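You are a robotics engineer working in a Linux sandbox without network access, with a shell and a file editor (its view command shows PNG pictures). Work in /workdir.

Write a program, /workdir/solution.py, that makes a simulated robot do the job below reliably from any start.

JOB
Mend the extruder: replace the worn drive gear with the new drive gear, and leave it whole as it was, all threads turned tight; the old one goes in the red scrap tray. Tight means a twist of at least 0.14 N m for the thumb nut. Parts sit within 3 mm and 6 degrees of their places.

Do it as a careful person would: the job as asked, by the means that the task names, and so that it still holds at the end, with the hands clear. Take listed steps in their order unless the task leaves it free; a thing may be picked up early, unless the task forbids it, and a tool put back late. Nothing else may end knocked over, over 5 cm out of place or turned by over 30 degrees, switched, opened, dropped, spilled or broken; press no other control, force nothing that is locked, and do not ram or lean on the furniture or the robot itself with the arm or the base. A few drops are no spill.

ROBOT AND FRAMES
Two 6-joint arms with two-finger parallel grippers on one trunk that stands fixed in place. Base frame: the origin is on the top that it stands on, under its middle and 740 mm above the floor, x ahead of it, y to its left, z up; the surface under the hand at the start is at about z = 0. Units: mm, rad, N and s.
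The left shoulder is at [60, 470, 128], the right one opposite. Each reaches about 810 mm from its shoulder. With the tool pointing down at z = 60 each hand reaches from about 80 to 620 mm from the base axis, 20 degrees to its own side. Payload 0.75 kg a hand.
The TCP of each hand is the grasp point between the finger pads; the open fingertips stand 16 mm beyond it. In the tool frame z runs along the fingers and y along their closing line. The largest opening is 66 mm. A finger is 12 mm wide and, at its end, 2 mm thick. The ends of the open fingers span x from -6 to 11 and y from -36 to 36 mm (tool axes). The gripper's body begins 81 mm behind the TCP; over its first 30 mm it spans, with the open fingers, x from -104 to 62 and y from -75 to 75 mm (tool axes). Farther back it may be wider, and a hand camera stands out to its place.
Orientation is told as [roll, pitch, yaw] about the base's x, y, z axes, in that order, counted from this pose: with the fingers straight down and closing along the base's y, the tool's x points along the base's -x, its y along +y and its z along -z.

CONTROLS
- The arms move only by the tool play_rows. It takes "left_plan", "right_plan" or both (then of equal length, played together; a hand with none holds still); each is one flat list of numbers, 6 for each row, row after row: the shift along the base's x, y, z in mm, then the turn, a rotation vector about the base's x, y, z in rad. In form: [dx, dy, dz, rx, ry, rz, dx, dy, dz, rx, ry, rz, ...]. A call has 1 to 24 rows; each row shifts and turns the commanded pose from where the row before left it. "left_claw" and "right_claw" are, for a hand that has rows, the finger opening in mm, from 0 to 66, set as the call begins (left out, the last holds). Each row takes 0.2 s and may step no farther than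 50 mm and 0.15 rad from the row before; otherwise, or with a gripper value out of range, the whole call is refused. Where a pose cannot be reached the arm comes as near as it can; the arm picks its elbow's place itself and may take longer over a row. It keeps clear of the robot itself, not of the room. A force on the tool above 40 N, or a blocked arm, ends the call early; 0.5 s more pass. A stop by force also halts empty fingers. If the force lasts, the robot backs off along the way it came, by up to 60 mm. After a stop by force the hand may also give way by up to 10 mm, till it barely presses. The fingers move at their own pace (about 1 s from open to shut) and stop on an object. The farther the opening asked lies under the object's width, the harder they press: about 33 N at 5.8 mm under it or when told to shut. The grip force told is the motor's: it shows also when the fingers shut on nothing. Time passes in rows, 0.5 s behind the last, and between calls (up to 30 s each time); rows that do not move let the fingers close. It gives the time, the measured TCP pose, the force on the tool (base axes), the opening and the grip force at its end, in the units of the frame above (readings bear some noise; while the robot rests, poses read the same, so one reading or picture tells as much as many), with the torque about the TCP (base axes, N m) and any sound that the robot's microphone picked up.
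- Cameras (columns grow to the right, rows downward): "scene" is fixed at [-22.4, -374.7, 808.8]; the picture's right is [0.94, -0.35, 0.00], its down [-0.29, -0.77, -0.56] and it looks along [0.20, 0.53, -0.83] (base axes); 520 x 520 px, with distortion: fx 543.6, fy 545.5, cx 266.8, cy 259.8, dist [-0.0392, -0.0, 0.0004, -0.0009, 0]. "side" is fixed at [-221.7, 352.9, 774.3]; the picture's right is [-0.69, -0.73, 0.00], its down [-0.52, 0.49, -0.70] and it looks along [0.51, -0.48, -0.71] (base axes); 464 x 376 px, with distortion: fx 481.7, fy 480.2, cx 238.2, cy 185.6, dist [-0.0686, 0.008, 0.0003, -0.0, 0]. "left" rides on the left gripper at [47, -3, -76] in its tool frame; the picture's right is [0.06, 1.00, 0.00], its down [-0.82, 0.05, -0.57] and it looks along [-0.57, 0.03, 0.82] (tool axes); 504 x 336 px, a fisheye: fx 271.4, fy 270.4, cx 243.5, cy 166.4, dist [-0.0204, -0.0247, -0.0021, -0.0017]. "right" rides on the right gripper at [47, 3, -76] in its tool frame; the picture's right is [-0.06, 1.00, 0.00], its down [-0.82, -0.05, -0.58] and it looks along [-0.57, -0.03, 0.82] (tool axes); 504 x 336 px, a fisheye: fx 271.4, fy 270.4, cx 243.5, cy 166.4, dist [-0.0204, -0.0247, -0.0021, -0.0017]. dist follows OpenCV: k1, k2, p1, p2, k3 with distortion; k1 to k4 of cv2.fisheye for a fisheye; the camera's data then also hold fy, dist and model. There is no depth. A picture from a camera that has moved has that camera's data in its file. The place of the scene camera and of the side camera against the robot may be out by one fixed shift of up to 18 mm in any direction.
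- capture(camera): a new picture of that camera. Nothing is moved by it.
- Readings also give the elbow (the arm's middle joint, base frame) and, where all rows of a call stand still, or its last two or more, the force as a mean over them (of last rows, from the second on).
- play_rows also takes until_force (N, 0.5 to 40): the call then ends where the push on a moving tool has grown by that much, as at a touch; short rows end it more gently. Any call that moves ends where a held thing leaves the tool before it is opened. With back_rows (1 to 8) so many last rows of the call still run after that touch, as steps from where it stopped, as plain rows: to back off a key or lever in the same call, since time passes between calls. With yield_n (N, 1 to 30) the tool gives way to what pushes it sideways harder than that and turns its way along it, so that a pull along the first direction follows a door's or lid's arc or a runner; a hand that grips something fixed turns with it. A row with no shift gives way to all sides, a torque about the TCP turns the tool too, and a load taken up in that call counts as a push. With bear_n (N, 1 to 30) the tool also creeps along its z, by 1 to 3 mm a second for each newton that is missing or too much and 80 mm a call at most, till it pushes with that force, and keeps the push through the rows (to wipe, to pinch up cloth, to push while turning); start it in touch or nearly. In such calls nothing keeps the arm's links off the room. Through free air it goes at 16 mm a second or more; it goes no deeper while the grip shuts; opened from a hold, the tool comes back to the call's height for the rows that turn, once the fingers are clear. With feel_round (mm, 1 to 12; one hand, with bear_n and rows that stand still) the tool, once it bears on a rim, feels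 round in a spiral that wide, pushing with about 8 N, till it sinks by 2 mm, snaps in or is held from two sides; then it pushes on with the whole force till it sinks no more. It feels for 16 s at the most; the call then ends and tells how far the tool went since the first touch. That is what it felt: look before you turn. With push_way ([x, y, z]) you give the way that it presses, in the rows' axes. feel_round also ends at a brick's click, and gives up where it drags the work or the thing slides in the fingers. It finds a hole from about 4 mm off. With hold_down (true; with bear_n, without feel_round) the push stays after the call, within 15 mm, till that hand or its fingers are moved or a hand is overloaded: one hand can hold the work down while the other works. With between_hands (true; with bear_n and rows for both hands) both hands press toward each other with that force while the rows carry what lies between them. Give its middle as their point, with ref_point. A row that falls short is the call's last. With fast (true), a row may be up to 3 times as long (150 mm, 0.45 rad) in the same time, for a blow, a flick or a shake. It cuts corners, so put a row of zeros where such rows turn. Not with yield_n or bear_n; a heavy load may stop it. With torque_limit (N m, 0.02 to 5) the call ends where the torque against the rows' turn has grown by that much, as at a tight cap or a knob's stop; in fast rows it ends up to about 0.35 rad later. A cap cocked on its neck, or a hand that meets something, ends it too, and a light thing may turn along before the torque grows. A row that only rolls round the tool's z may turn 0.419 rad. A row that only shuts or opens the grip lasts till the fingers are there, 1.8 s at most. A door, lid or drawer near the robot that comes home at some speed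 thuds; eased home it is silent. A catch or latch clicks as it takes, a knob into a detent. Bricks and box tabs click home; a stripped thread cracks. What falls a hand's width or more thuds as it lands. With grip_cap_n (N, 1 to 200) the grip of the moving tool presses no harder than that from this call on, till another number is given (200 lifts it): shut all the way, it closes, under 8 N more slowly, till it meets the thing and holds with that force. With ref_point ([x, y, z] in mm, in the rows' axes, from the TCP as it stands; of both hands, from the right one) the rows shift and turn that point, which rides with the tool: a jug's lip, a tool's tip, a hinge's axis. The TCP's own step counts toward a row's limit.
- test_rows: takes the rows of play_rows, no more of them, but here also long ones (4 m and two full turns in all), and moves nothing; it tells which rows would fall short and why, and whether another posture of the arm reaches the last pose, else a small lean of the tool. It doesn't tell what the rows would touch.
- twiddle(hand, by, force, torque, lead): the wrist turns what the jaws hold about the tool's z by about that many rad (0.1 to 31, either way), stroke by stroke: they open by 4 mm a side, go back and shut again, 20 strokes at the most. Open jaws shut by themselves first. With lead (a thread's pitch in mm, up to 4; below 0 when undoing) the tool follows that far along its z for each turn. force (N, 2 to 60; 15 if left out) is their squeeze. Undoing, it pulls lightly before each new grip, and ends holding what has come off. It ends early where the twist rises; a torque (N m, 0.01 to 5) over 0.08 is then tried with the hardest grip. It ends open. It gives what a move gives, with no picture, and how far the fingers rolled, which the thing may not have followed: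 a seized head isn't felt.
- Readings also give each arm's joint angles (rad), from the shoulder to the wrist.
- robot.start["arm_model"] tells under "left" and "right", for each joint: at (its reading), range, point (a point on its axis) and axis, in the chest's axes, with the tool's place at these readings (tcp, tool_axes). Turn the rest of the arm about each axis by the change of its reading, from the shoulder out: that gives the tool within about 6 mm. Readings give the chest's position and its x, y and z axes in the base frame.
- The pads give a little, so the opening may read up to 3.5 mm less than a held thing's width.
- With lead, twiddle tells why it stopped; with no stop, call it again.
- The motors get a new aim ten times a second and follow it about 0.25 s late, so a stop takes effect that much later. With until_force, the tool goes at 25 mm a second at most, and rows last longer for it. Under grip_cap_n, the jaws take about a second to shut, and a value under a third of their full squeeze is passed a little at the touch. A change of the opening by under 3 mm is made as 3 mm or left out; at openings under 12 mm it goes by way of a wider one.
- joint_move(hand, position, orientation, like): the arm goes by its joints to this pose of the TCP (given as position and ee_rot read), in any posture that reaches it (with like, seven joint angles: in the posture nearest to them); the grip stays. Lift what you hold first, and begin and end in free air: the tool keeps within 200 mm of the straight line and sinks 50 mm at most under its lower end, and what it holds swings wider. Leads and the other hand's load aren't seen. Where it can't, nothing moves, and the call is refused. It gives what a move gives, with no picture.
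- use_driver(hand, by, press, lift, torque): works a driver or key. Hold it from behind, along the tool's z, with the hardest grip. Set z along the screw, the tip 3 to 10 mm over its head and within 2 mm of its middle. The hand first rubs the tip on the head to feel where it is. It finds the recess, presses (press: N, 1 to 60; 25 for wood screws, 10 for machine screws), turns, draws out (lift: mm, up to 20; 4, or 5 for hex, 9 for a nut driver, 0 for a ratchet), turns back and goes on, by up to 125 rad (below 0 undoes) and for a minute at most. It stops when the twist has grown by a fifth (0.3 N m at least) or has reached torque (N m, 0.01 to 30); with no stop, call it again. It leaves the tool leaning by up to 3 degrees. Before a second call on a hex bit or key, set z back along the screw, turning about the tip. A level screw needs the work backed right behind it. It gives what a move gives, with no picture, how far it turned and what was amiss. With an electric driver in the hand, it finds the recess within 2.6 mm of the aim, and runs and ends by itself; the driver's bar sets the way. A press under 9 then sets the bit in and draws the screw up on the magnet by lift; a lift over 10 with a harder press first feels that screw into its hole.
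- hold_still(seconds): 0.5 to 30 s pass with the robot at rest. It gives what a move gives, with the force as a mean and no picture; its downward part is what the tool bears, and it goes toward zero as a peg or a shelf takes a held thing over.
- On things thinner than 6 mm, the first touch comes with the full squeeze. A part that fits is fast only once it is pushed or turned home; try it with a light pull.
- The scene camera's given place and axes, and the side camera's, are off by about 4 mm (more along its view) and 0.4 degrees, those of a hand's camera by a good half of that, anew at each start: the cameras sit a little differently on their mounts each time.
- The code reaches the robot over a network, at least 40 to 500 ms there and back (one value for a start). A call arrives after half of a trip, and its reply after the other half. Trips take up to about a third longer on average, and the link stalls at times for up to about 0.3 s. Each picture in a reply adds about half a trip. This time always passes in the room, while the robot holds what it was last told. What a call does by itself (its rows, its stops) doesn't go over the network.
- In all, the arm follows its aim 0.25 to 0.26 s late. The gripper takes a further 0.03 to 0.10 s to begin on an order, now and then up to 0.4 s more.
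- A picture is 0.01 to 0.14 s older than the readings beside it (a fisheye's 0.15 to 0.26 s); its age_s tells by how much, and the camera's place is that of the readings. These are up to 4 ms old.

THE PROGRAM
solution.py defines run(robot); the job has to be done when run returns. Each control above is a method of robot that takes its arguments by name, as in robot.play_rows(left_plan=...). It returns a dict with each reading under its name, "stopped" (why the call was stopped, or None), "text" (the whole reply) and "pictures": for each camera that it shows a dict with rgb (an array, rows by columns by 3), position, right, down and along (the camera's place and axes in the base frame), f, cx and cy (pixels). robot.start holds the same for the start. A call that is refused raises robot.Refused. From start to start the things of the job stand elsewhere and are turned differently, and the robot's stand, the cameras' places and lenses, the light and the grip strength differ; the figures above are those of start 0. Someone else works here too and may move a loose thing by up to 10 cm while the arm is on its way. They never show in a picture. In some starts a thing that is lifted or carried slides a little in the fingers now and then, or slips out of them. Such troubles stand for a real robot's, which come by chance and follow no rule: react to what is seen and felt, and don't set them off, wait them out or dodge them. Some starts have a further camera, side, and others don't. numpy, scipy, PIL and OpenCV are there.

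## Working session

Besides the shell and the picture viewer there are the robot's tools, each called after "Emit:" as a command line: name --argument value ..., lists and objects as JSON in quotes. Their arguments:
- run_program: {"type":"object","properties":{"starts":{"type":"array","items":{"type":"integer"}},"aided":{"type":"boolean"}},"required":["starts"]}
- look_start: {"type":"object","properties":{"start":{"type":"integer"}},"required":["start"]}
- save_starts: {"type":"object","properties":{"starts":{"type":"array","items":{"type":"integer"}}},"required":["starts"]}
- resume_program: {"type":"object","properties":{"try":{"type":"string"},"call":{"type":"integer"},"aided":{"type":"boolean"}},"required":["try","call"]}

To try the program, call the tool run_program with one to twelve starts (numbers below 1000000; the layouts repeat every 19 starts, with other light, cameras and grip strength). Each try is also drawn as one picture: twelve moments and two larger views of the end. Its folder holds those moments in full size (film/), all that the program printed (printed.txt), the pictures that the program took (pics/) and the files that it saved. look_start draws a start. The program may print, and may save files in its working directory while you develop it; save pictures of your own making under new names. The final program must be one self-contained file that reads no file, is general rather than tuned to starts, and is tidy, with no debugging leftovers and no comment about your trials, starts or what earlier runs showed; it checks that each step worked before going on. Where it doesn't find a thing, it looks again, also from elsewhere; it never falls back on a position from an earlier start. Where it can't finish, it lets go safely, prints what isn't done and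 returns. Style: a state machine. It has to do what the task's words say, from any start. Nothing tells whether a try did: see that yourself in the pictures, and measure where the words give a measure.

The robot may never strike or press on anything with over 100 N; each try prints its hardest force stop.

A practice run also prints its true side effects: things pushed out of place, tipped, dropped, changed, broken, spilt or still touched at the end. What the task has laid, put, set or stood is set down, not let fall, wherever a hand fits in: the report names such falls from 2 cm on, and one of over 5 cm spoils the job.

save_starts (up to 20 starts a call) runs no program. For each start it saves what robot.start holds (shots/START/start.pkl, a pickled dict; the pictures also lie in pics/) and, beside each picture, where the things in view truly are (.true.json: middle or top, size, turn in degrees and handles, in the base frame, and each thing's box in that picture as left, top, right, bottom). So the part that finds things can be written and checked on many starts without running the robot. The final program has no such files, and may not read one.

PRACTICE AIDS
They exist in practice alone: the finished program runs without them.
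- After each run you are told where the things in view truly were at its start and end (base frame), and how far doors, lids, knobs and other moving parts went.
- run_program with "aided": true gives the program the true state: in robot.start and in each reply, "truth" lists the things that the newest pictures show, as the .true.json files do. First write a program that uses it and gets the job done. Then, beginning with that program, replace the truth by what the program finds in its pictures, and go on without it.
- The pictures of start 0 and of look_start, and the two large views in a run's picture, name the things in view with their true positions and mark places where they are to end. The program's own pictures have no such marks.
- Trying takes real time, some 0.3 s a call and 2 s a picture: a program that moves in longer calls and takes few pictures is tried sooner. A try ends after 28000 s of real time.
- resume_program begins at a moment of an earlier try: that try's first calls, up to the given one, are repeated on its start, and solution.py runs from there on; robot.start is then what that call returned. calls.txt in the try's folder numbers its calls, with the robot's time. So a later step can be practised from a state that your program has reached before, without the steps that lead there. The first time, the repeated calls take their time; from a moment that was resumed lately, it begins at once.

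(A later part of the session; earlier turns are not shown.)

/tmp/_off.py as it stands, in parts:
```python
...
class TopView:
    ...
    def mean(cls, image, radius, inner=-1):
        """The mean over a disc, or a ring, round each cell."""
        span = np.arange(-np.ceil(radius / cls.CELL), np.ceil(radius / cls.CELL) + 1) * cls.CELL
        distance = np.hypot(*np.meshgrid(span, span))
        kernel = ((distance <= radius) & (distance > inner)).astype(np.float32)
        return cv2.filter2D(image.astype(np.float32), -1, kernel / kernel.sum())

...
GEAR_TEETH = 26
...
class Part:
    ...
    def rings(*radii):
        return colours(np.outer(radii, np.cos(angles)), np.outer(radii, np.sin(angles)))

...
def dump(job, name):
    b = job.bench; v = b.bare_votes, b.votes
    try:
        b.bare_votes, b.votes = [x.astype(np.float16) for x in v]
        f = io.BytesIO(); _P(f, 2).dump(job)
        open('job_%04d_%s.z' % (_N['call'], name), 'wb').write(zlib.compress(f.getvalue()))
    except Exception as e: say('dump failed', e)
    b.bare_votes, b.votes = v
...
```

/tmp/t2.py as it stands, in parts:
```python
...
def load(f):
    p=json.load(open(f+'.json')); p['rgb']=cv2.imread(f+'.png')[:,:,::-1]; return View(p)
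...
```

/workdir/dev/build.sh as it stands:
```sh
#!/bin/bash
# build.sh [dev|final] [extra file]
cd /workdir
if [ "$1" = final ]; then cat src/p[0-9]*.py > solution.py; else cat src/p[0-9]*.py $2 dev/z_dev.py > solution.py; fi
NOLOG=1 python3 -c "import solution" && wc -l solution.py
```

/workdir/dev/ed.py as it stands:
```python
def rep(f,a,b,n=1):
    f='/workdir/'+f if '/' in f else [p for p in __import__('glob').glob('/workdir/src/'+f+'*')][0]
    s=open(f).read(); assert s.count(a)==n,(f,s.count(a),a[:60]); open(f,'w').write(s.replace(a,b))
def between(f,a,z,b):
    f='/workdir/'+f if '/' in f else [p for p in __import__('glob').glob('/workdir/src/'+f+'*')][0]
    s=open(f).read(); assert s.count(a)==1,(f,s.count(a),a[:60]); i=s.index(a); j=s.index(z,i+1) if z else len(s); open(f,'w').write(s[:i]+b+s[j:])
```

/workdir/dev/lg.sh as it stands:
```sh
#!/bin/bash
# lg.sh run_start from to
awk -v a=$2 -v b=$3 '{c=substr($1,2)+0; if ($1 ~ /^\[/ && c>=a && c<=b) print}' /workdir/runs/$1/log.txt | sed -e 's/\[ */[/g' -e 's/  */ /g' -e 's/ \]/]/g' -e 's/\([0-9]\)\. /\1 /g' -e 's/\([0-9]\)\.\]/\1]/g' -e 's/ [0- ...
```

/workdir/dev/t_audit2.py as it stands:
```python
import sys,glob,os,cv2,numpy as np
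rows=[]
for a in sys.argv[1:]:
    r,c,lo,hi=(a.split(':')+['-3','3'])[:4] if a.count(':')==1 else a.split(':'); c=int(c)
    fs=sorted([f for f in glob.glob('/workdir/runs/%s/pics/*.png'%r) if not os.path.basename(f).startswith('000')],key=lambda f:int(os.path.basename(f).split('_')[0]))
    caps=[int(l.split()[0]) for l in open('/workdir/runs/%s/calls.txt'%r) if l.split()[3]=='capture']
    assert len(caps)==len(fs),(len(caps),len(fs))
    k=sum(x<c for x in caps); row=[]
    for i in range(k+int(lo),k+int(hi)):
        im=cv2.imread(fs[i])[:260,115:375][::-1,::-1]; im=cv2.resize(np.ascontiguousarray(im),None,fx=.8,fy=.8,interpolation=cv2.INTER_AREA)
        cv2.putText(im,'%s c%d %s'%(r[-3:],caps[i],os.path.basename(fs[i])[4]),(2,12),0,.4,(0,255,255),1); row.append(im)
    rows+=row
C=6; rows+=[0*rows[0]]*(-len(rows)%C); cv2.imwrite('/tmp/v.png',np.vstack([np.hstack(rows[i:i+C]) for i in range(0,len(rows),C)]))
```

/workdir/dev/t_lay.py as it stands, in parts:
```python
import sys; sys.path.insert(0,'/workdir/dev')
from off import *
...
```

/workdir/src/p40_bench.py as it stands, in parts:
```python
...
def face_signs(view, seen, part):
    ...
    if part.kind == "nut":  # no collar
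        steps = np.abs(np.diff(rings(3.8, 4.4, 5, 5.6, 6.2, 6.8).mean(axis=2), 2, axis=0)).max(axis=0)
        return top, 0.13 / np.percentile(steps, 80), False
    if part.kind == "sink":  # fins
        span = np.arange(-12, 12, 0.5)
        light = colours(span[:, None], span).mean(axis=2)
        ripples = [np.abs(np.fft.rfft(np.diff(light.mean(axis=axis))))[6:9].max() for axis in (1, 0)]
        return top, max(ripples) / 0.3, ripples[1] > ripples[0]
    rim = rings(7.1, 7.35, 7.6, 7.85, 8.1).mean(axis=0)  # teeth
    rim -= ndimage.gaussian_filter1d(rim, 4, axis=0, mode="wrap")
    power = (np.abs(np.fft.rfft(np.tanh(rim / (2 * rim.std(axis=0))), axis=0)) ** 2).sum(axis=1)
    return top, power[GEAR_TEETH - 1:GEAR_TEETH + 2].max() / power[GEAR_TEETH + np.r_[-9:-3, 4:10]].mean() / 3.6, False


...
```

Emit:
run_program --starts '[224,225,226,227,228,231,232,233,235,236]' --aided true

```text
start 224: the program ran to its end; ended at 1574 s after 1027 calls; force stops 0; side effects: none; picture: runs/039_start224/film.png
truly, at the start (base frame, mm): new drive gear middle [344.0, 153.0, 9.0], turned 80.0 degrees; heat sink middle [255.0, 30.0, 58.0], turned -90.0 degrees; spacer middle [275.0, 10.0, 69.0], turned -90.0 degrees; spacer middle [235.0, 50.0, 69.0], turned -90.0 degrees; cooling fan middle [255.0, 30.0, 80.0], turned -90.0 degrees; thumb nut middle [275.0, 10.0, 93.0], turned -90.0 degrees; thumb nut middle [235.0, 50.0, 93.0], turned -90.0 degrees; red scrap tray top [342.0, -106.0, 4.0], turned -117.0 degrees; scrap tray middle [342.0, -106.0, 14.0], turned -117.0 degrees; extruder leaflet middle [560.0, 62.0, 133.0], turned -82.0 degrees; oil can middle [650.0, -270.0, 93.0], turned -70.0 degrees
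truly, at the end (base frame, mm): heat sink middle [256.0, 29.0, 58.0], turned -90.0 degrees; spacer middle [235.0, 49.0, 69.0], turned -98.0 degrees; cooling fan middle [256.0, 29.0, 80.0], turned -90.0 degrees; thumb nut middle [275.0, 10.0, 93.0], turned 76.0 degrees; thumb nut middle [235.0, 50.0, 93.0], turned 69.0 degrees; worn drive gear middle [342.0, -107.0, 13.0], turned -73.0 degrees; red scrap tray top [342.0, -106.0, 4.0], turned -117.0 degrees; scrap tray middle [342.0, -106.0, 14.0], turned -117.0 degrees; extruder leaflet middle [560.0, 62.0, 133.0], turned -82.0 degrees; spider abdomen middle [273.0, -744.0, 54.0], turned 0.0 degrees
T@573 fit: DROP heat sink
The new gear is fitted, the extruder is whole and tight, and the worn gear lies in the tray.

start 225: the program ran to its end; ended at 1837 s after 1115 calls; force stops 0; side effects: none; picture: runs/039_start225/film.png
truly, at the start (base frame, mm): new drive gear middle [325.0, 180.0, 9.0], turned -139.0 degrees; heat sink middle [255.0, -20.0, 58.0], turned -90.0 degrees; spacer middle [275.0, -40.0, 69.0], turned -90.0 degrees; spacer middle [235.0, 0.0, 69.0], turned -90.0 degrees; cooling fan middle [255.0, -20.0, 80.0], turned -90.0 degrees; thumb nut middle [275.0, -40.0, 93.0], turned -90.0 degrees; thumb nut middle [235.0, 0.0, 93.0], turned -90.0 degrees; red scrap tray top [235.0, -164.0, 4.0], turned 60.0 degrees; extruder leaflet middle [491.0, 24.0, 133.0], turned -83.0 degrees; scrap tray middle [235.0, -164.0, 14.0], turned 60.0 degrees
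truly, at the end (base frame, mm): heat sink middle [255.0, -19.0, 58.0], turned -90.0 degrees; spacer middle [275.0, -40.0, 69.0], turned -151.0 degrees; spacer middle [235.0, -1.0, 69.0], turned -90.0 degrees; cooling fan middle [256.0, -19.0, 80.0], turned -90.0 degrees; thumb nut middle [275.0, -40.0, 93.0], turned 133.0 degrees; thumb nut middle [235.0, 0.0, 93.0], turned -18.0 degrees; worn drive gear middle [236.0, -165.0, 13.0], turned -71.0 degrees; red scrap tray top [236.0, -164.0, 4.0], turned 60.0 degrees; scrap tray middle [236.0, -164.0, 14.0], turned 60.0 degrees; extruder leaflet middle [491.0, 24.0, 133.0], turned -83.0 degrees
T@155 set_down: DROP thumb nut
T@621 fit: DROP spacer
The new gear is fitted, the extruder is whole and tight, and the worn gear lies in the tray.

start 226: the program ran to its end; ended at 1562 s after 1029 calls; force stops 0; side effects: none; picture: runs/039_start226/film.png
truly, at the start (base frame, mm): new drive gear middle [152.0, 47.0, 9.0], turned 113.0 degrees; heat sink middle [255.0, 80.0, 58.0], turned -90.0 degrees; spacer middle [275.0, 60.0, 69.0], turned -90.0 degrees; spacer middle [235.0, 100.0, 69.0], turned -90.0 degrees; cooling fan middle [255.0, 80.0, 80.0], turned -90.0 degrees; thumb nut middle [275.0, 60.0, 93.0], turned -90.0 degrees; thumb nut middle [235.0, 100.0, 93.0], turned -90.0 degrees; worn drive gear middle [255.0, 80.0, 40.0], turned -90.0 degrees; red scrap tray top [213.0, -46.0, 4.0], turned 66.0 degrees; scrap tray middle [213.0, -46.0, 14.0], turned 66.0 degrees; extruder leaflet middle [583.0, 117.0, 133.0], turned -90.0 degrees
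truly, at the end (base frame, mm): new drive gear middle [255.0, 80.0, 40.0], turned 140.0 degrees; heat sink middle [256.0, 80.0, 58.0], turned -90.0 degrees; spacer middle [275.0, 60.0, 69.0], turned -89.0 degrees; spacer middle [236.0, 100.0, 69.0], turned -89.0 degrees; cooling fan middle [256.0, 79.0, 80.0], turned -90.0 degrees; thumb nut middle [275.0, 60.0, 93.0], turned 72.0 degrees; thumb nut middle [235.0, 100.0, 93.0], turned -88.0 degrees; worn drive gear middle [215.0, -45.0, 13.0], turned -72.0 degrees; red scrap tray top [213.0, -46.0, 4.0], turned 66.0 degrees; scrap tray middle [213.0, -46.0, 14.0], turned 66.0 degrees; spider abdomen middle [274.0, -694.0, 54.0], turned 0.0 degrees; extruder leaflet middle [583.0, 117.0, 133.0], turned -90.0 degrees
T@635 fit: DROP spacer
T@869 fit: DROP thumb nut
The new gear is fitted, the extruder is whole and tight, and the worn gear lies in the tray.

start 227: the program ran to its end; ended at 1806 s after 1057 calls; force stops 0; side effects: none; picture: runs/039_start227/film.png
truly, at the start (base frame, mm): new drive gear middle [230.0, 28.0, 9.0], turned -5.0 degrees; heat sink middle [155.0, 80.0, 58.0], turned -90.0 degrees; spacer middle [175.0, 60.0, 69.0], turned -90.0 degrees; spacer middle [135.0, 100.0, 69.0], turned -90.0 degrees; cooling fan middle [155.0, 80.0, 80.0], turned -90.0 degrees; thumb nut middle [175.0, 60.0, 93.0], turned -90.0 degrees; thumb nut middle [135.0, 100.0, 93.0], turned -90.0 degrees; red scrap tray top [141.0, -121.0, 4.0], turned -149.0 degrees; extruder leaflet middle [404.0, 203.0, 133.0], turned -91.0 degrees; scrap tray middle [141.0, -121.0, 14.0], turned -149.0 degrees; oil can middle [550.0, -220.0, 93.0], turned -70.0 degrees
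truly, at the end (base frame, mm): heat sink middle [156.0, 79.0, 58.0], turned -90.0 degrees; spacer middle [175.0, 59.0, 69.0], turned -90.0 degrees; spacer middle [135.0, 100.0, 69.0], turned -90.0 degrees; cooling fan middle [155.0, 79.0, 80.0], turned -90.0 degrees; thumb nut middle [175.0, 60.0, 93.0], turned 170.0 degrees; thumb nut middle [135.0, 100.0, 93.0], turned -108.0 degrees; worn drive gear middle [141.0, -122.0, 13.0], turned -32.0 degrees; red scrap tray top [141.0, -120.0, 4.0], turned -149.0 degrees; extruder leaflet middle [404.0, 203.0, 133.0], turned -91.0 degrees; scrap tray middle [141.0, -120.0, 14.0], turned -149.0 degrees; oil can middle [550.0, -220.0, 93.0], turned -70.0 degrees; spider abdomen middle [173.0, -694.0, 54.0], turned 0.0 degrees
T@147 set_down: DROP thumb nut
T@240 set_down: DROP thumb nut
T@489 fit:  9 (left hand): the held thing left the tool; the commanded 
The new gear is fitted, the extruder is whole and tight, and the worn gear lies in the tray.

start 228: the program ran to its end; ended at 1912 s after 1249 calls; force stops 0; side effects: none; picture: runs/039_start228/film.png
truly, at the start (base frame, mm): new drive gear middle [245.0, 106.0, 9.0], turned -60.0 degrees; heat sink middle [155.0, -20.0, 58.0], turned -90.0 degrees; spacer middle [175.0, -40.0, 69.0], turned -90.0 degrees; spacer middle [135.0, 0.0, 69.0], turned -90.0 degrees; cooling fan middle [155.0, -20.0, 80.0], turned -90.0 degrees; thumb nut middle [175.0, -40.0, 93.0], turned -90.0 degrees; thumb nut middle [135.0, 0.0, 93.0], turned -90.0 degrees; worn drive gear middle [155.0, -20.0, 40.0], turned -90.0 degrees; red scrap tray top [246.0, -87.0, 4.0], turned -38.0 degrees; extruder leaflet middle [452.0, 64.0, 133.0], turned -84.0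 degrees; scrap tray middle [246.0, -87.0, 14.0], turned -38.0 degrees; oil can middle [550.0, -320.0, 93.0], turned -70.0 degrees
truly, at the end (base frame, mm): new drive gear middle [155.0, -20.0, 40.0], turned -38.0 degrees; heat sink middle [155.0, -19.0, 58.0], turned -90.0 degrees; spacer middle [175.0, -39.0, 69.0], turned -72.0 degrees; spacer middle [136.0, 0.0, 69.0], turned -91.0 degrees; cooling fan middle [156.0, -19.0, 80.0], turned 180.0 degrees; thumb nut middle [175.0, -40.0, 93.0], turned 70.0 degrees; thumb nut middle [135.0, 0.0, 93.0], turned -154.0 degrees; worn drive gear middle [247.0, -88.0, 13.0], turned -132.0 degrees; red scrap tray top [246.0, -87.0, 4.0], turned -38.0 degrees; scrap tray middle [246.0, -87.0, 14.0], turned -38.0 degrees; extruder leaflet middle [452.0, 64.0, 133.0], turned -84.0 degrees; oil can middle [550.0, -320.0, 93.0], turned -70.0 degrees
T@357 set_down: DROP fan
T@827 fit: DROP thumb nut
The new gear is fitted, the extruder is whole and tight, and the worn gear lies in the tray.

start 231: the program ran to its end; ended at 1462 s after 1012 calls; force stops 0; side effects: none; picture: runs/039_start231/film.png
truly, at the start (base frame, mm): new drive gear middle [304.0, 50.0, 9.0], turned 67.0 degrees; heat sink middle [155.0, 80.0, 58.0], turned -90.0 degrees; spacer middle [175.0, 60.0, 69.0], turned -90.0 degrees; spacer middle [135.0, 100.0, 69.0], turned -90.0 degrees; cooling fan middle [155.0, 80.0, 80.0], turned -90.0 degrees; thumb nut middle [175.0, 60.0, 93.0], turned -90.0 degrees; thumb nut middle [135.0, 100.0, 93.0], turned -90.0 degrees; red scrap tray top [161.0, -61.0, 4.0], turned 30.0 degrees; extruder leaflet middle [473.0, 110.0, 133.0], turned -82.0 degrees; spider abdomen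 middle [174.0, -694.0, 54.0], turned 0.0 degrees; long spider leg middle [182.0, -764.0, 43.0], turned 0.0 degrees; pen pot middle [550.0, -674.0, 49.0], turned -90.0 degrees; oil can middle [550.0, -220.0, 93.0], turned -70.0 degrees
truly, at the end (base frame, mm): heat sink middle [156.0, 79.0, 58.0], turned -90.0 degrees; spacer middle [135.0, 99.0, 69.0], turned -90.0 degrees; cooling fan middle [155.0, 80.0, 80.0], turned -90.0 degrees; thumb nut middle [175.0, 60.0, 93.0], turned 117.0 degrees; thumb nut middle [135.0, 100.0, 93.0], turned 118.0 degrees; worn drive gear middle [159.0, -63.0, 13.0], turned -112.0 degrees; red scrap tray top [161.0, -61.0, 4.0], turned 30.0 degrees; scrap tray middle [161.0, -61.0, 14.0], turned 30.0 degrees; extruder leaflet middle [473.0, 110.0, 133.0], turned -82.0 degrees; oil can middle [550.0, -220.0, 93.0], turned -70.0 degrees; spider abdomen middle [174.0, -694.0, 54.0], turned 0.0 degrees
T@364 set_down: DROP spacer
The new gear is fitted, the extruder is whole and tight, and the worn gear lies in the tray.

start 232: the program ran to its end; ended at 1568 s after 926 calls; force stops 0; side effects: none; picture: runs/039_start232/film.png
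truly, at the start (base frame, mm): new drive gear middle [307.0, 186.0, 9.0], turned -137.0 degrees; heat sink middle [205.0, 80.0, 58.0], turned -90.0 degrees; spacer middle [225.0, 60.0, 69.0], turned -90.0 degrees; spacer middle [185.0, 100.0, 69.0], turned -90.0 degrees; cooling fan middle [205.0, 80.0, 80.0], turned -90.0 degrees; thumb nut middle [225.0, 60.0, 93.0], turned -90.0 degrees; thumb nut middle [185.0, 100.0, 93.0], turned -90.0 degrees; red scrap tray top [236.0, -62.0, 4.0], turned 145.0 degrees; scrap tray middle [236.0, -62.0, 14.0], turned 145.0 degrees; extruder leaflet middle [487.0, 99.0, 133.0], turned -91.0 degrees; oil can middle [600.0, -220.0, 93.0], turned -70.0 degrees
truly, at the end (base frame, mm): heat sink middle [204.0, 79.0, 58.0], turned -90.0 degrees; spacer middle [225.0, 59.0, 69.0], turned -93.0 degrees; spacer middle [185.0, 99.0, 69.0], turned 81.0 degrees; cooling fan middle [204.0, 80.0, 80.0], turned -90.0 degrees; thumb nut middle [225.0, 60.0, 93.0], turned 84.0 degrees; thumb nut middle [185.0, 100.0, 93.0], turned 92.0 degrees; worn drive gear middle [235.0, -62.0, 13.0], turned -132.0 degrees; red scrap tray top [236.0, -62.0, 4.0], turned 145.0 degrees; scrap tray middle [236.0, -62.0, 14.0], turned 145.0 degrees; extruder leaflet middle [487.0, 99.0, 133.0], turned -91.0 degrees; spider abdomen middle [223.0, -694.0, 54.0], turned 0.0 degrees; oil can middle [600.0, -220.0, 93.0], turned -70.0 degrees
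T@253 set_down: DROP thumb nut
T@325 set_down: DROP spacer
The new gear is fitted, the extruder is whole and tight, and the worn gear lies in the tray.

start 233: the program ran to its end; ended at 1415 s after 760 calls; force stops 0; side effects: none; picture: runs/039_start233/film.png
truly, at the start (base frame, mm): new drive gear middle [279.0, 162.0, 9.0], turned 2.0 degrees; heat sink middle [205.0, 30.0, 58.0], turned -90.0 degrees; spacer middle [225.0, 10.0, 69.0], turned -90.0 degrees; spacer middle [185.0, 50.0, 69.0], turned -90.0 degrees; cooling fan middle [205.0, 30.0, 80.0], turned -90.0 degrees; thumb nut middle [225.0, 10.0, 93.0], turned -90.0 degrees; thumb nut middle [185.0, 50.0, 93.0], turned -90.0 degrees; red scrap tray top [284.0, -148.0, 4.0], turned -78.0 degrees; extruder leaflet middle [481.0, 114.0, 133.0], turned -89.0 degrees; scrap tray middle [284.0, -148.0, 14.0], turned -78.0 degrees; oil can middle [600.0, -270.0, 93.0], turned -70.0 degrees
truly, at the end (base frame, mm): new drive gear middle [151.0, 144.0, 9.0], turned -67.0 degrees; heat sink middle [307.0, 298.0, 6.0], turned -90.0 degrees; spacer middle [152.0, 275.0, 6.0], turned -85.0 degrees; spacer middle [236.0, 299.0, 6.0], turned -87.0 degrees; cooling fan middle [114.0, 214.0, 6.0], turned -90.0 degrees; thumb nut middle [248.0, 250.0, 7.0], turned 154.0 degrees; thumb nut middle [199.0, 261.0, 7.0], turned 155.0 degrees; worn drive gear middle [285.0, -145.0, 13.0], turned 113.0 degrees; red scrap tray top [285.0, -146.0, 4.0], turned -78.0 degrees; scrap tray middle [285.0, -146.0, 14.0], turned -78.0 degrees; extruder leaflet middle [481.0, 114.0, 133.0], turned -89.0 degrees; oil can middle [600.0, -270.0, 93.0], turned -70.0 degrees; spider abdomen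 middle [223.0, -744.0, 54.0], turned 0.0 degrees
T@490 scrap: DROP worn gear
T@557 fit: DROP new gear
T@573 pick_up: the new gear lies the other way up
T@668 pick_up: the new gear lies the other way up
T@760 pick_up: the new gear lies the other way up
HALT

start 235: the program ran to its end; ended at 1779 s after 1129 calls; force stops 0; side effects: none; picture: runs/039_start235/film.png
truly, at the start (base frame, mm): new drive gear middle [92.0, 84.0, 9.0], turned -18.0 degrees; heat sink middle [255.0, 80.0, 58.0], turned -90.0 degrees; spacer middle [275.0, 60.0, 69.0], turned -90.0 degrees; spacer middle [235.0, 100.0, 69.0], turned -90.0 degrees; cooling fan middle [255.0, 80.0, 80.0], turned -90.0 degrees; thumb nut middle [275.0, 60.0, 93.0], turned -90.0 degrees; thumb nut middle [235.0, 100.0, 93.0], turned -90.0 degrees; worn drive gear middle [255.0, 80.0, 40.0], turned -90.0 degrees; red scrap tray top [158.0, -23.0, 4.0], turned -99.0 degrees; extruder leaflet middle [469.0, 183.0, 133.0], turned -107.0 degrees; scrap tray middle [158.0, -23.0, 14.0], turned -99.0 degrees; oil can middle [650.0, -220.0, 93.0], turned -70.0 degrees
truly, at the end (base frame, mm): heat sink middle [256.0, 79.0, 58.0], turned -90.0 degrees; spacer middle [275.0, 59.0, 69.0], turned 67.0 degrees; spacer middle [235.0, 100.0, 69.0], turned -22.0 degrees; cooling fan middle [256.0, 79.0, 80.0], turned -90.0 degrees; thumb nut middle [275.0, 60.0, 93.0], turned 73.0 degrees; thumb nut middle [235.0, 100.0, 93.0], turned 68.0 degrees; worn drive gear middle [158.0, -26.0, 13.0], turned -52.0 degrees; red scrap tray top [158.0, -26.0, 4.0], turned -98.0 degrees; extruder leaflet middle [469.0, 183.0, 133.0], turned -107.0 degrees; scrap tray middle [158.0, -26.0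, 14.0], turned -98.0 degrees; spider abdomen middle [273.0, -694.0, 54.0], turned 0.0 degrees
T@330 set_down: DROP spacer
T@580 fit: DROP spacer
The new gear is fitted, the extruder is whole and tight, and the worn gear lies in the tray.

start 236: the program ran to its end; ended at 1830 s after 1144 calls; force stops 0; side effects: none; picture: runs/039_start236/film.png
truly, at the start (base frame, mm): new drive gear middle [86.0, 7.0, 9.0], turned 165.0 degrees; heat sink middle [155.0, 30.0, 58.0], turned -90.0 degrees; spacer middle [175.0, 10.0, 69.0], turned -90.0 degrees; spacer middle [135.0, 50.0, 69.0], turned -90.0 degrees; cooling fan middle [155.0, 30.0, 80.0], turned -90.0 degrees; thumb nut middle [175.0, 10.0, 93.0], turned -90.0 degrees; thumb nut middle [135.0, 50.0, 93.0], turned -90.0 degrees; red scrap tray top [199.0, -203.0, 4.0], turned -94.0 degrees; extruder leaflet middle [412.0, 94.0, 133.0], turned -92.0 degrees; scrap tray middle [199.0, -203.0, 14.0], turned -94.0 degrees; oil can middle [550.0, -270.0, 93.0], turned -70.0 degrees
truly, at the end (base frame, mm): heat sink middle [156.0, 29.0, 58.0], turned -90.0 degrees; spacer middle [175.0, 9.0, 69.0], turned -90.0 degrees; spacer middle [134.0, 49.0, 69.0], turned -90.0 degrees; cooling fan middle [154.0, 29.0, 80.0], turned -90.0 degrees; thumb nut middle [175.0, 10.0, 93.0], turned 73.0 degrees; thumb nut middle [135.0, 50.0, 93.0], turned -141.0 degrees; worn drive gear middle [197.0, -201.0, 13.0], turned -52.0 degrees; red scrap tray top [199.0, -203.0, 4.0], turned -94.0 degrees; scrap tray middle [199.0, -203.0, 14.0], turned -94.0 degrees; extruder leaflet middle [412.0, 94.0, 133.0], turned -92.0 degrees; oil can middle [550.0, -270.0, 93.0], turned -70.0 degrees
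T@214 set_down: DROP thumb nut
T@846 fit: DROP thumb nut
The new gear is fitted, the extruder is whole and tight, and the worn gear lies in the tray.
```

```bash
cd /workdir; cp /tmp/final_037.py solution.py; grep -c QUARTER runs/039*/log.txt | sed 's/.*start//' | tr '\n' ' '; echo; W=140 dev/lg.sh 039_start233 557 760 | grep "side\|TRUE\|STATE\|spot" | cut -c1-120; p=039_start; python3 dev/t_audit2.py ${p}233:574:-3:3 ${p}233:669:-3:3 ${p}233:761:-6:0
```

```text
224/log.txt:0 225/log.txt:0 226/log.txt:0 227/log.txt:18 228/log.txt:18 231/log.txt:0 232/log.txt:0 233/log.txt:0 235/log.txt:18 236/log.txt:0 
557 STATE recover ('new gear', 'held')
560 STATE search ('new gear', 'lost')
563 spot new gear (True,) view 563 None 0.00
563 spot new gear (False,) view 563 (array([252.7, 87.4, 7.9]), array([0.32, 0.95, 0])) 0.84
563 STATE pick_up ('new gear', 'loose')
567 spot new gear (np.False_,) view 567 (array([253 , 104.8, 9.3]), array([0.91, -0.42, 0])) 0.29
570 spot new gear (np.False_,) view 570 None 0.00
573 spot new gear (np.False_,) view 573 None 0.00
573 side new gear True [(True, 0.48, False), (True, 0.55, False)]
573 STATE recover ('new gear', 'loose')
578 STATE pick_up ('new gear', 'loose')
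588 side new gear True []
593 TRUE new drive gear [253.0, 91.0, 7.0] 90 thought [252.1 85.7 4.6] 90
599 STATE set_down ('new gear', 'held')
617 STATE pick_up ('new gear', 'loose')
625 spot new gear (np.False_,) view 625 (array([149.4, 150.1, 6.9]), array([1 , 0.04, 0])) 0.68
628 side new gear True []
635 TRUE new drive gear [150.0, 156.0, 7.0] 90 thought [148.3 149.8 5.1] 90
641 STATE set_down ('new gear', 'held')
658 STATE pick_up ('new gear', 'loose')
668 side new gear True [(True, 0.17, False), (True, 2.7, False)]
668 STATE recover ('new gear', 'loose')
673 STATE pick_up ('new gear', 'loose')
680 spot new gear (np.False_,) view 680 (array([139.4, 139 , 7.2]), array([0.72, 0.69, 0])) 0.77
683 spot new gear (np.False_,) view 683 (array([138.6, 138.7, 6.5]), array([0.71, 0.7 , 0])) 0.78
683 side new gear True []
687 TRUE new drive gear [140.0, 144.0, 7.0] 90 thought [138.3 138.5 5.6] 90
693 STATE set_down ('new gear', 'held')
711 STATE pick_up ('new gear', 'loose')
720 side new gear True []
724 TRUE new drive gear [187.0, 311.0, 7.0] 90 thought [184.1 308.2 6.1] 90
730 STATE set_down ('new gear', 'held')
749 STATE pick_up ('new gear', 'loose')
760 side new gear True [(True, 0.29, False), (True, 1.19, False)]
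760 STATE recover ('new gear', 'loose')
```

View /tmp/v.png

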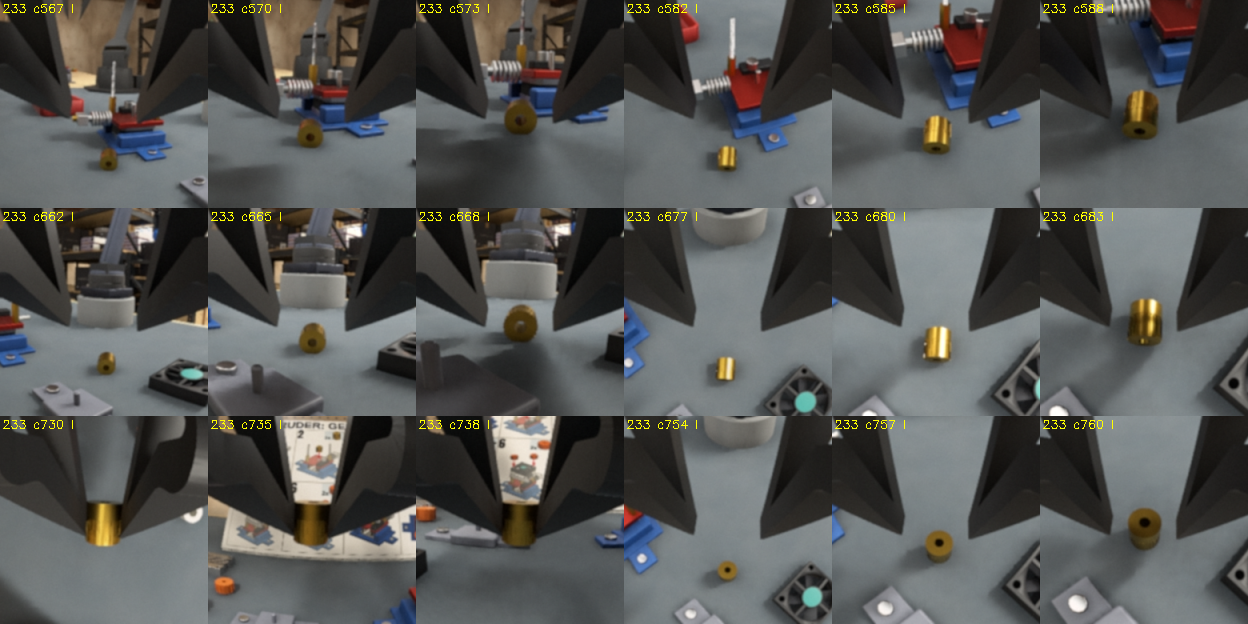

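```bash
cd /workdir; export OMP_NUM_THREADS=1; cat > /tmp/t.py <<'EOF'
import glob,re,pickle,os
R=[]
for d in sorted(glob.glob('/workdir/runs/0[23]*/')):
    if not os.path.exists(d+'log.txt'): continue
    for l in open(d+'log.txt'):
        m=re.match(r'\[(\d+) .*side new gear (\w+) (\[\(.*\])',l)
        if m and os.path.exists(d+'v%04d.pkl'%int(m[1])):
            tr=[t for t in pickle.load(open(d+'v%04d.pkl'%int(m[1]),'rb'))['truth'] or [] if 'new' in t['name']]
            if tr: R.append((tr[0].get('tilt',0),[x[1] for x in eval(m[3])],d[14:-1],int(m[1])))
for name,f in (('up',lambda t:t<20),('down',lambda t:t>160),('lying',lambda t:20<=t<=160)):
    r=sorted([x for x in R if f(x[0])],key=lambda x:x[1][-1]); print(name,len(r))
    print('  ',[(x[1],x[2].replace('_start',':'),x[3]) for x in (r[:12] if name=='up' else r[-10:] if name=='down' else [])],[x[1] for x in r] if name!='up' else '')
pickle.dump(R,open('/tmp/sides.pkl','wb'))
EOF
python3 /tmp/t.py
```

```text
up 98
   [([20.91, 0.29], '033:118', 687), ([7.08, 0.85], '032:115', 771), ([10.4, 1.19], '032:120', 527), ([8.55, 1.44], '030:104', 471), ([1.53, 1.51], '039:228', 563), ([3.85, 1.57], '026:35', 526), ([2.11, 1.67], '039:226', 459), ([2.33, 1.72], '033:131', 473), ([8.21, 1.82], '038:222', 520), ([14.31, 2.16], '030:28', 513), ([4.55, 2.66], '030:105', 672), ([17.0, 2.81], '033:124', 695)] 
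down 23
   [([1.44, 0.62], '027:23', 634), ([0.55, 0.67], '026:21', 522), ([0.53, 0.7], '026:22', 611), ([0.39, 0.74], '032:115', 596), ([0.2, 0.82], '030:105', 597), ([0.23, 0.85], '026:21', 507), ([0.74, 1.03], '033:124', 605), ([0.18, 1.16], '024:29', 767), ([0.29, 1.19], '039:233', 760), ([0.27, 1.57], '027:23', 664)] [[1.1, 0.06], [0.08, 0.14], [0.87, 0.24], [0.33, 0.25], [0.14, 0.28], [0.89, 0.28], [0.5, 0.29], [0.91, 0.29], [0.47, 0.44], [0.34, 0.47], [0.72, 0.52], [0.29, 0.52], [0.4, 0.55], [1.44, 0.62], [0.55, 0.67], [0.53, 0.7], [0.39, 0.74], [0.2, 0.82], [0.23, 0.85], [0.74, 1.03], [0.18, 1.16], [0.29, 1.19], [0.27, 1.57]]
lying 13
   [] [[0.41, 0.22], [0.36, 0.28], [0.52, 0.44], [0.48, 0.55], [1.99, 2.17], [1.02, 2.43], [0.17, 2.7], [2.67, 5.08], [2.63, 5.29], [2.31, 6.31], [0.9, 7.18], [0.46, 7.31], [3.04, 8.9]]
```

```bash
cd /workdir; export OMP_NUM_THREADS=1; cat > /tmp/e.py <<'EOF'
import sys; sys.path.insert(0,'/workdir/dev')
from ed import *
rep('p40','''    rim = rings(7.1, 7.35, 7.6, 7.85, 8.1).mean(axis=0)  # teeth
''','''    rim = rings(7.1, 7.35, 7.6, 7.85, 8.1).mean(axis=0)  # teeth; blur can hide them, so their lack counts little
''')
rep('p40','''    return top, power[GEAR_TEETH - 1:GEAR_TEETH + 2].max() / power[GEAR_TEETH + np.r_[-9:-3, 4:10]].mean() / 3.6, False
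''','''    teeth = power[GEAR_TEETH - 1:GEAR_TEETH + 2].max() / power[GEAR_TEETH + np.r_[-9:-3, 4:10]].mean()
    return top, max(teeth / 3.6, 0.5), False
''')
EOF
python3 /tmp/e.py; python3 - <<'EOF'
import pickle,numpy as np
R=pickle.load(open('/tmp/sides.pkl','rb')); sc=lambda x:np.prod(np.maximum(x[1],.5))
print('up min %.2f'%min(sc(x) for x in R if x[0]<20),'down max %.2f'%max(sc(x) for x in R if x[0]>160),'n',sum(x[0]<20 or x[0]>160 for x in R))
EOF
dev/build.sh dev
```

```text
up min 2.31 down max 0.89 n 121
2279 solution.py
```

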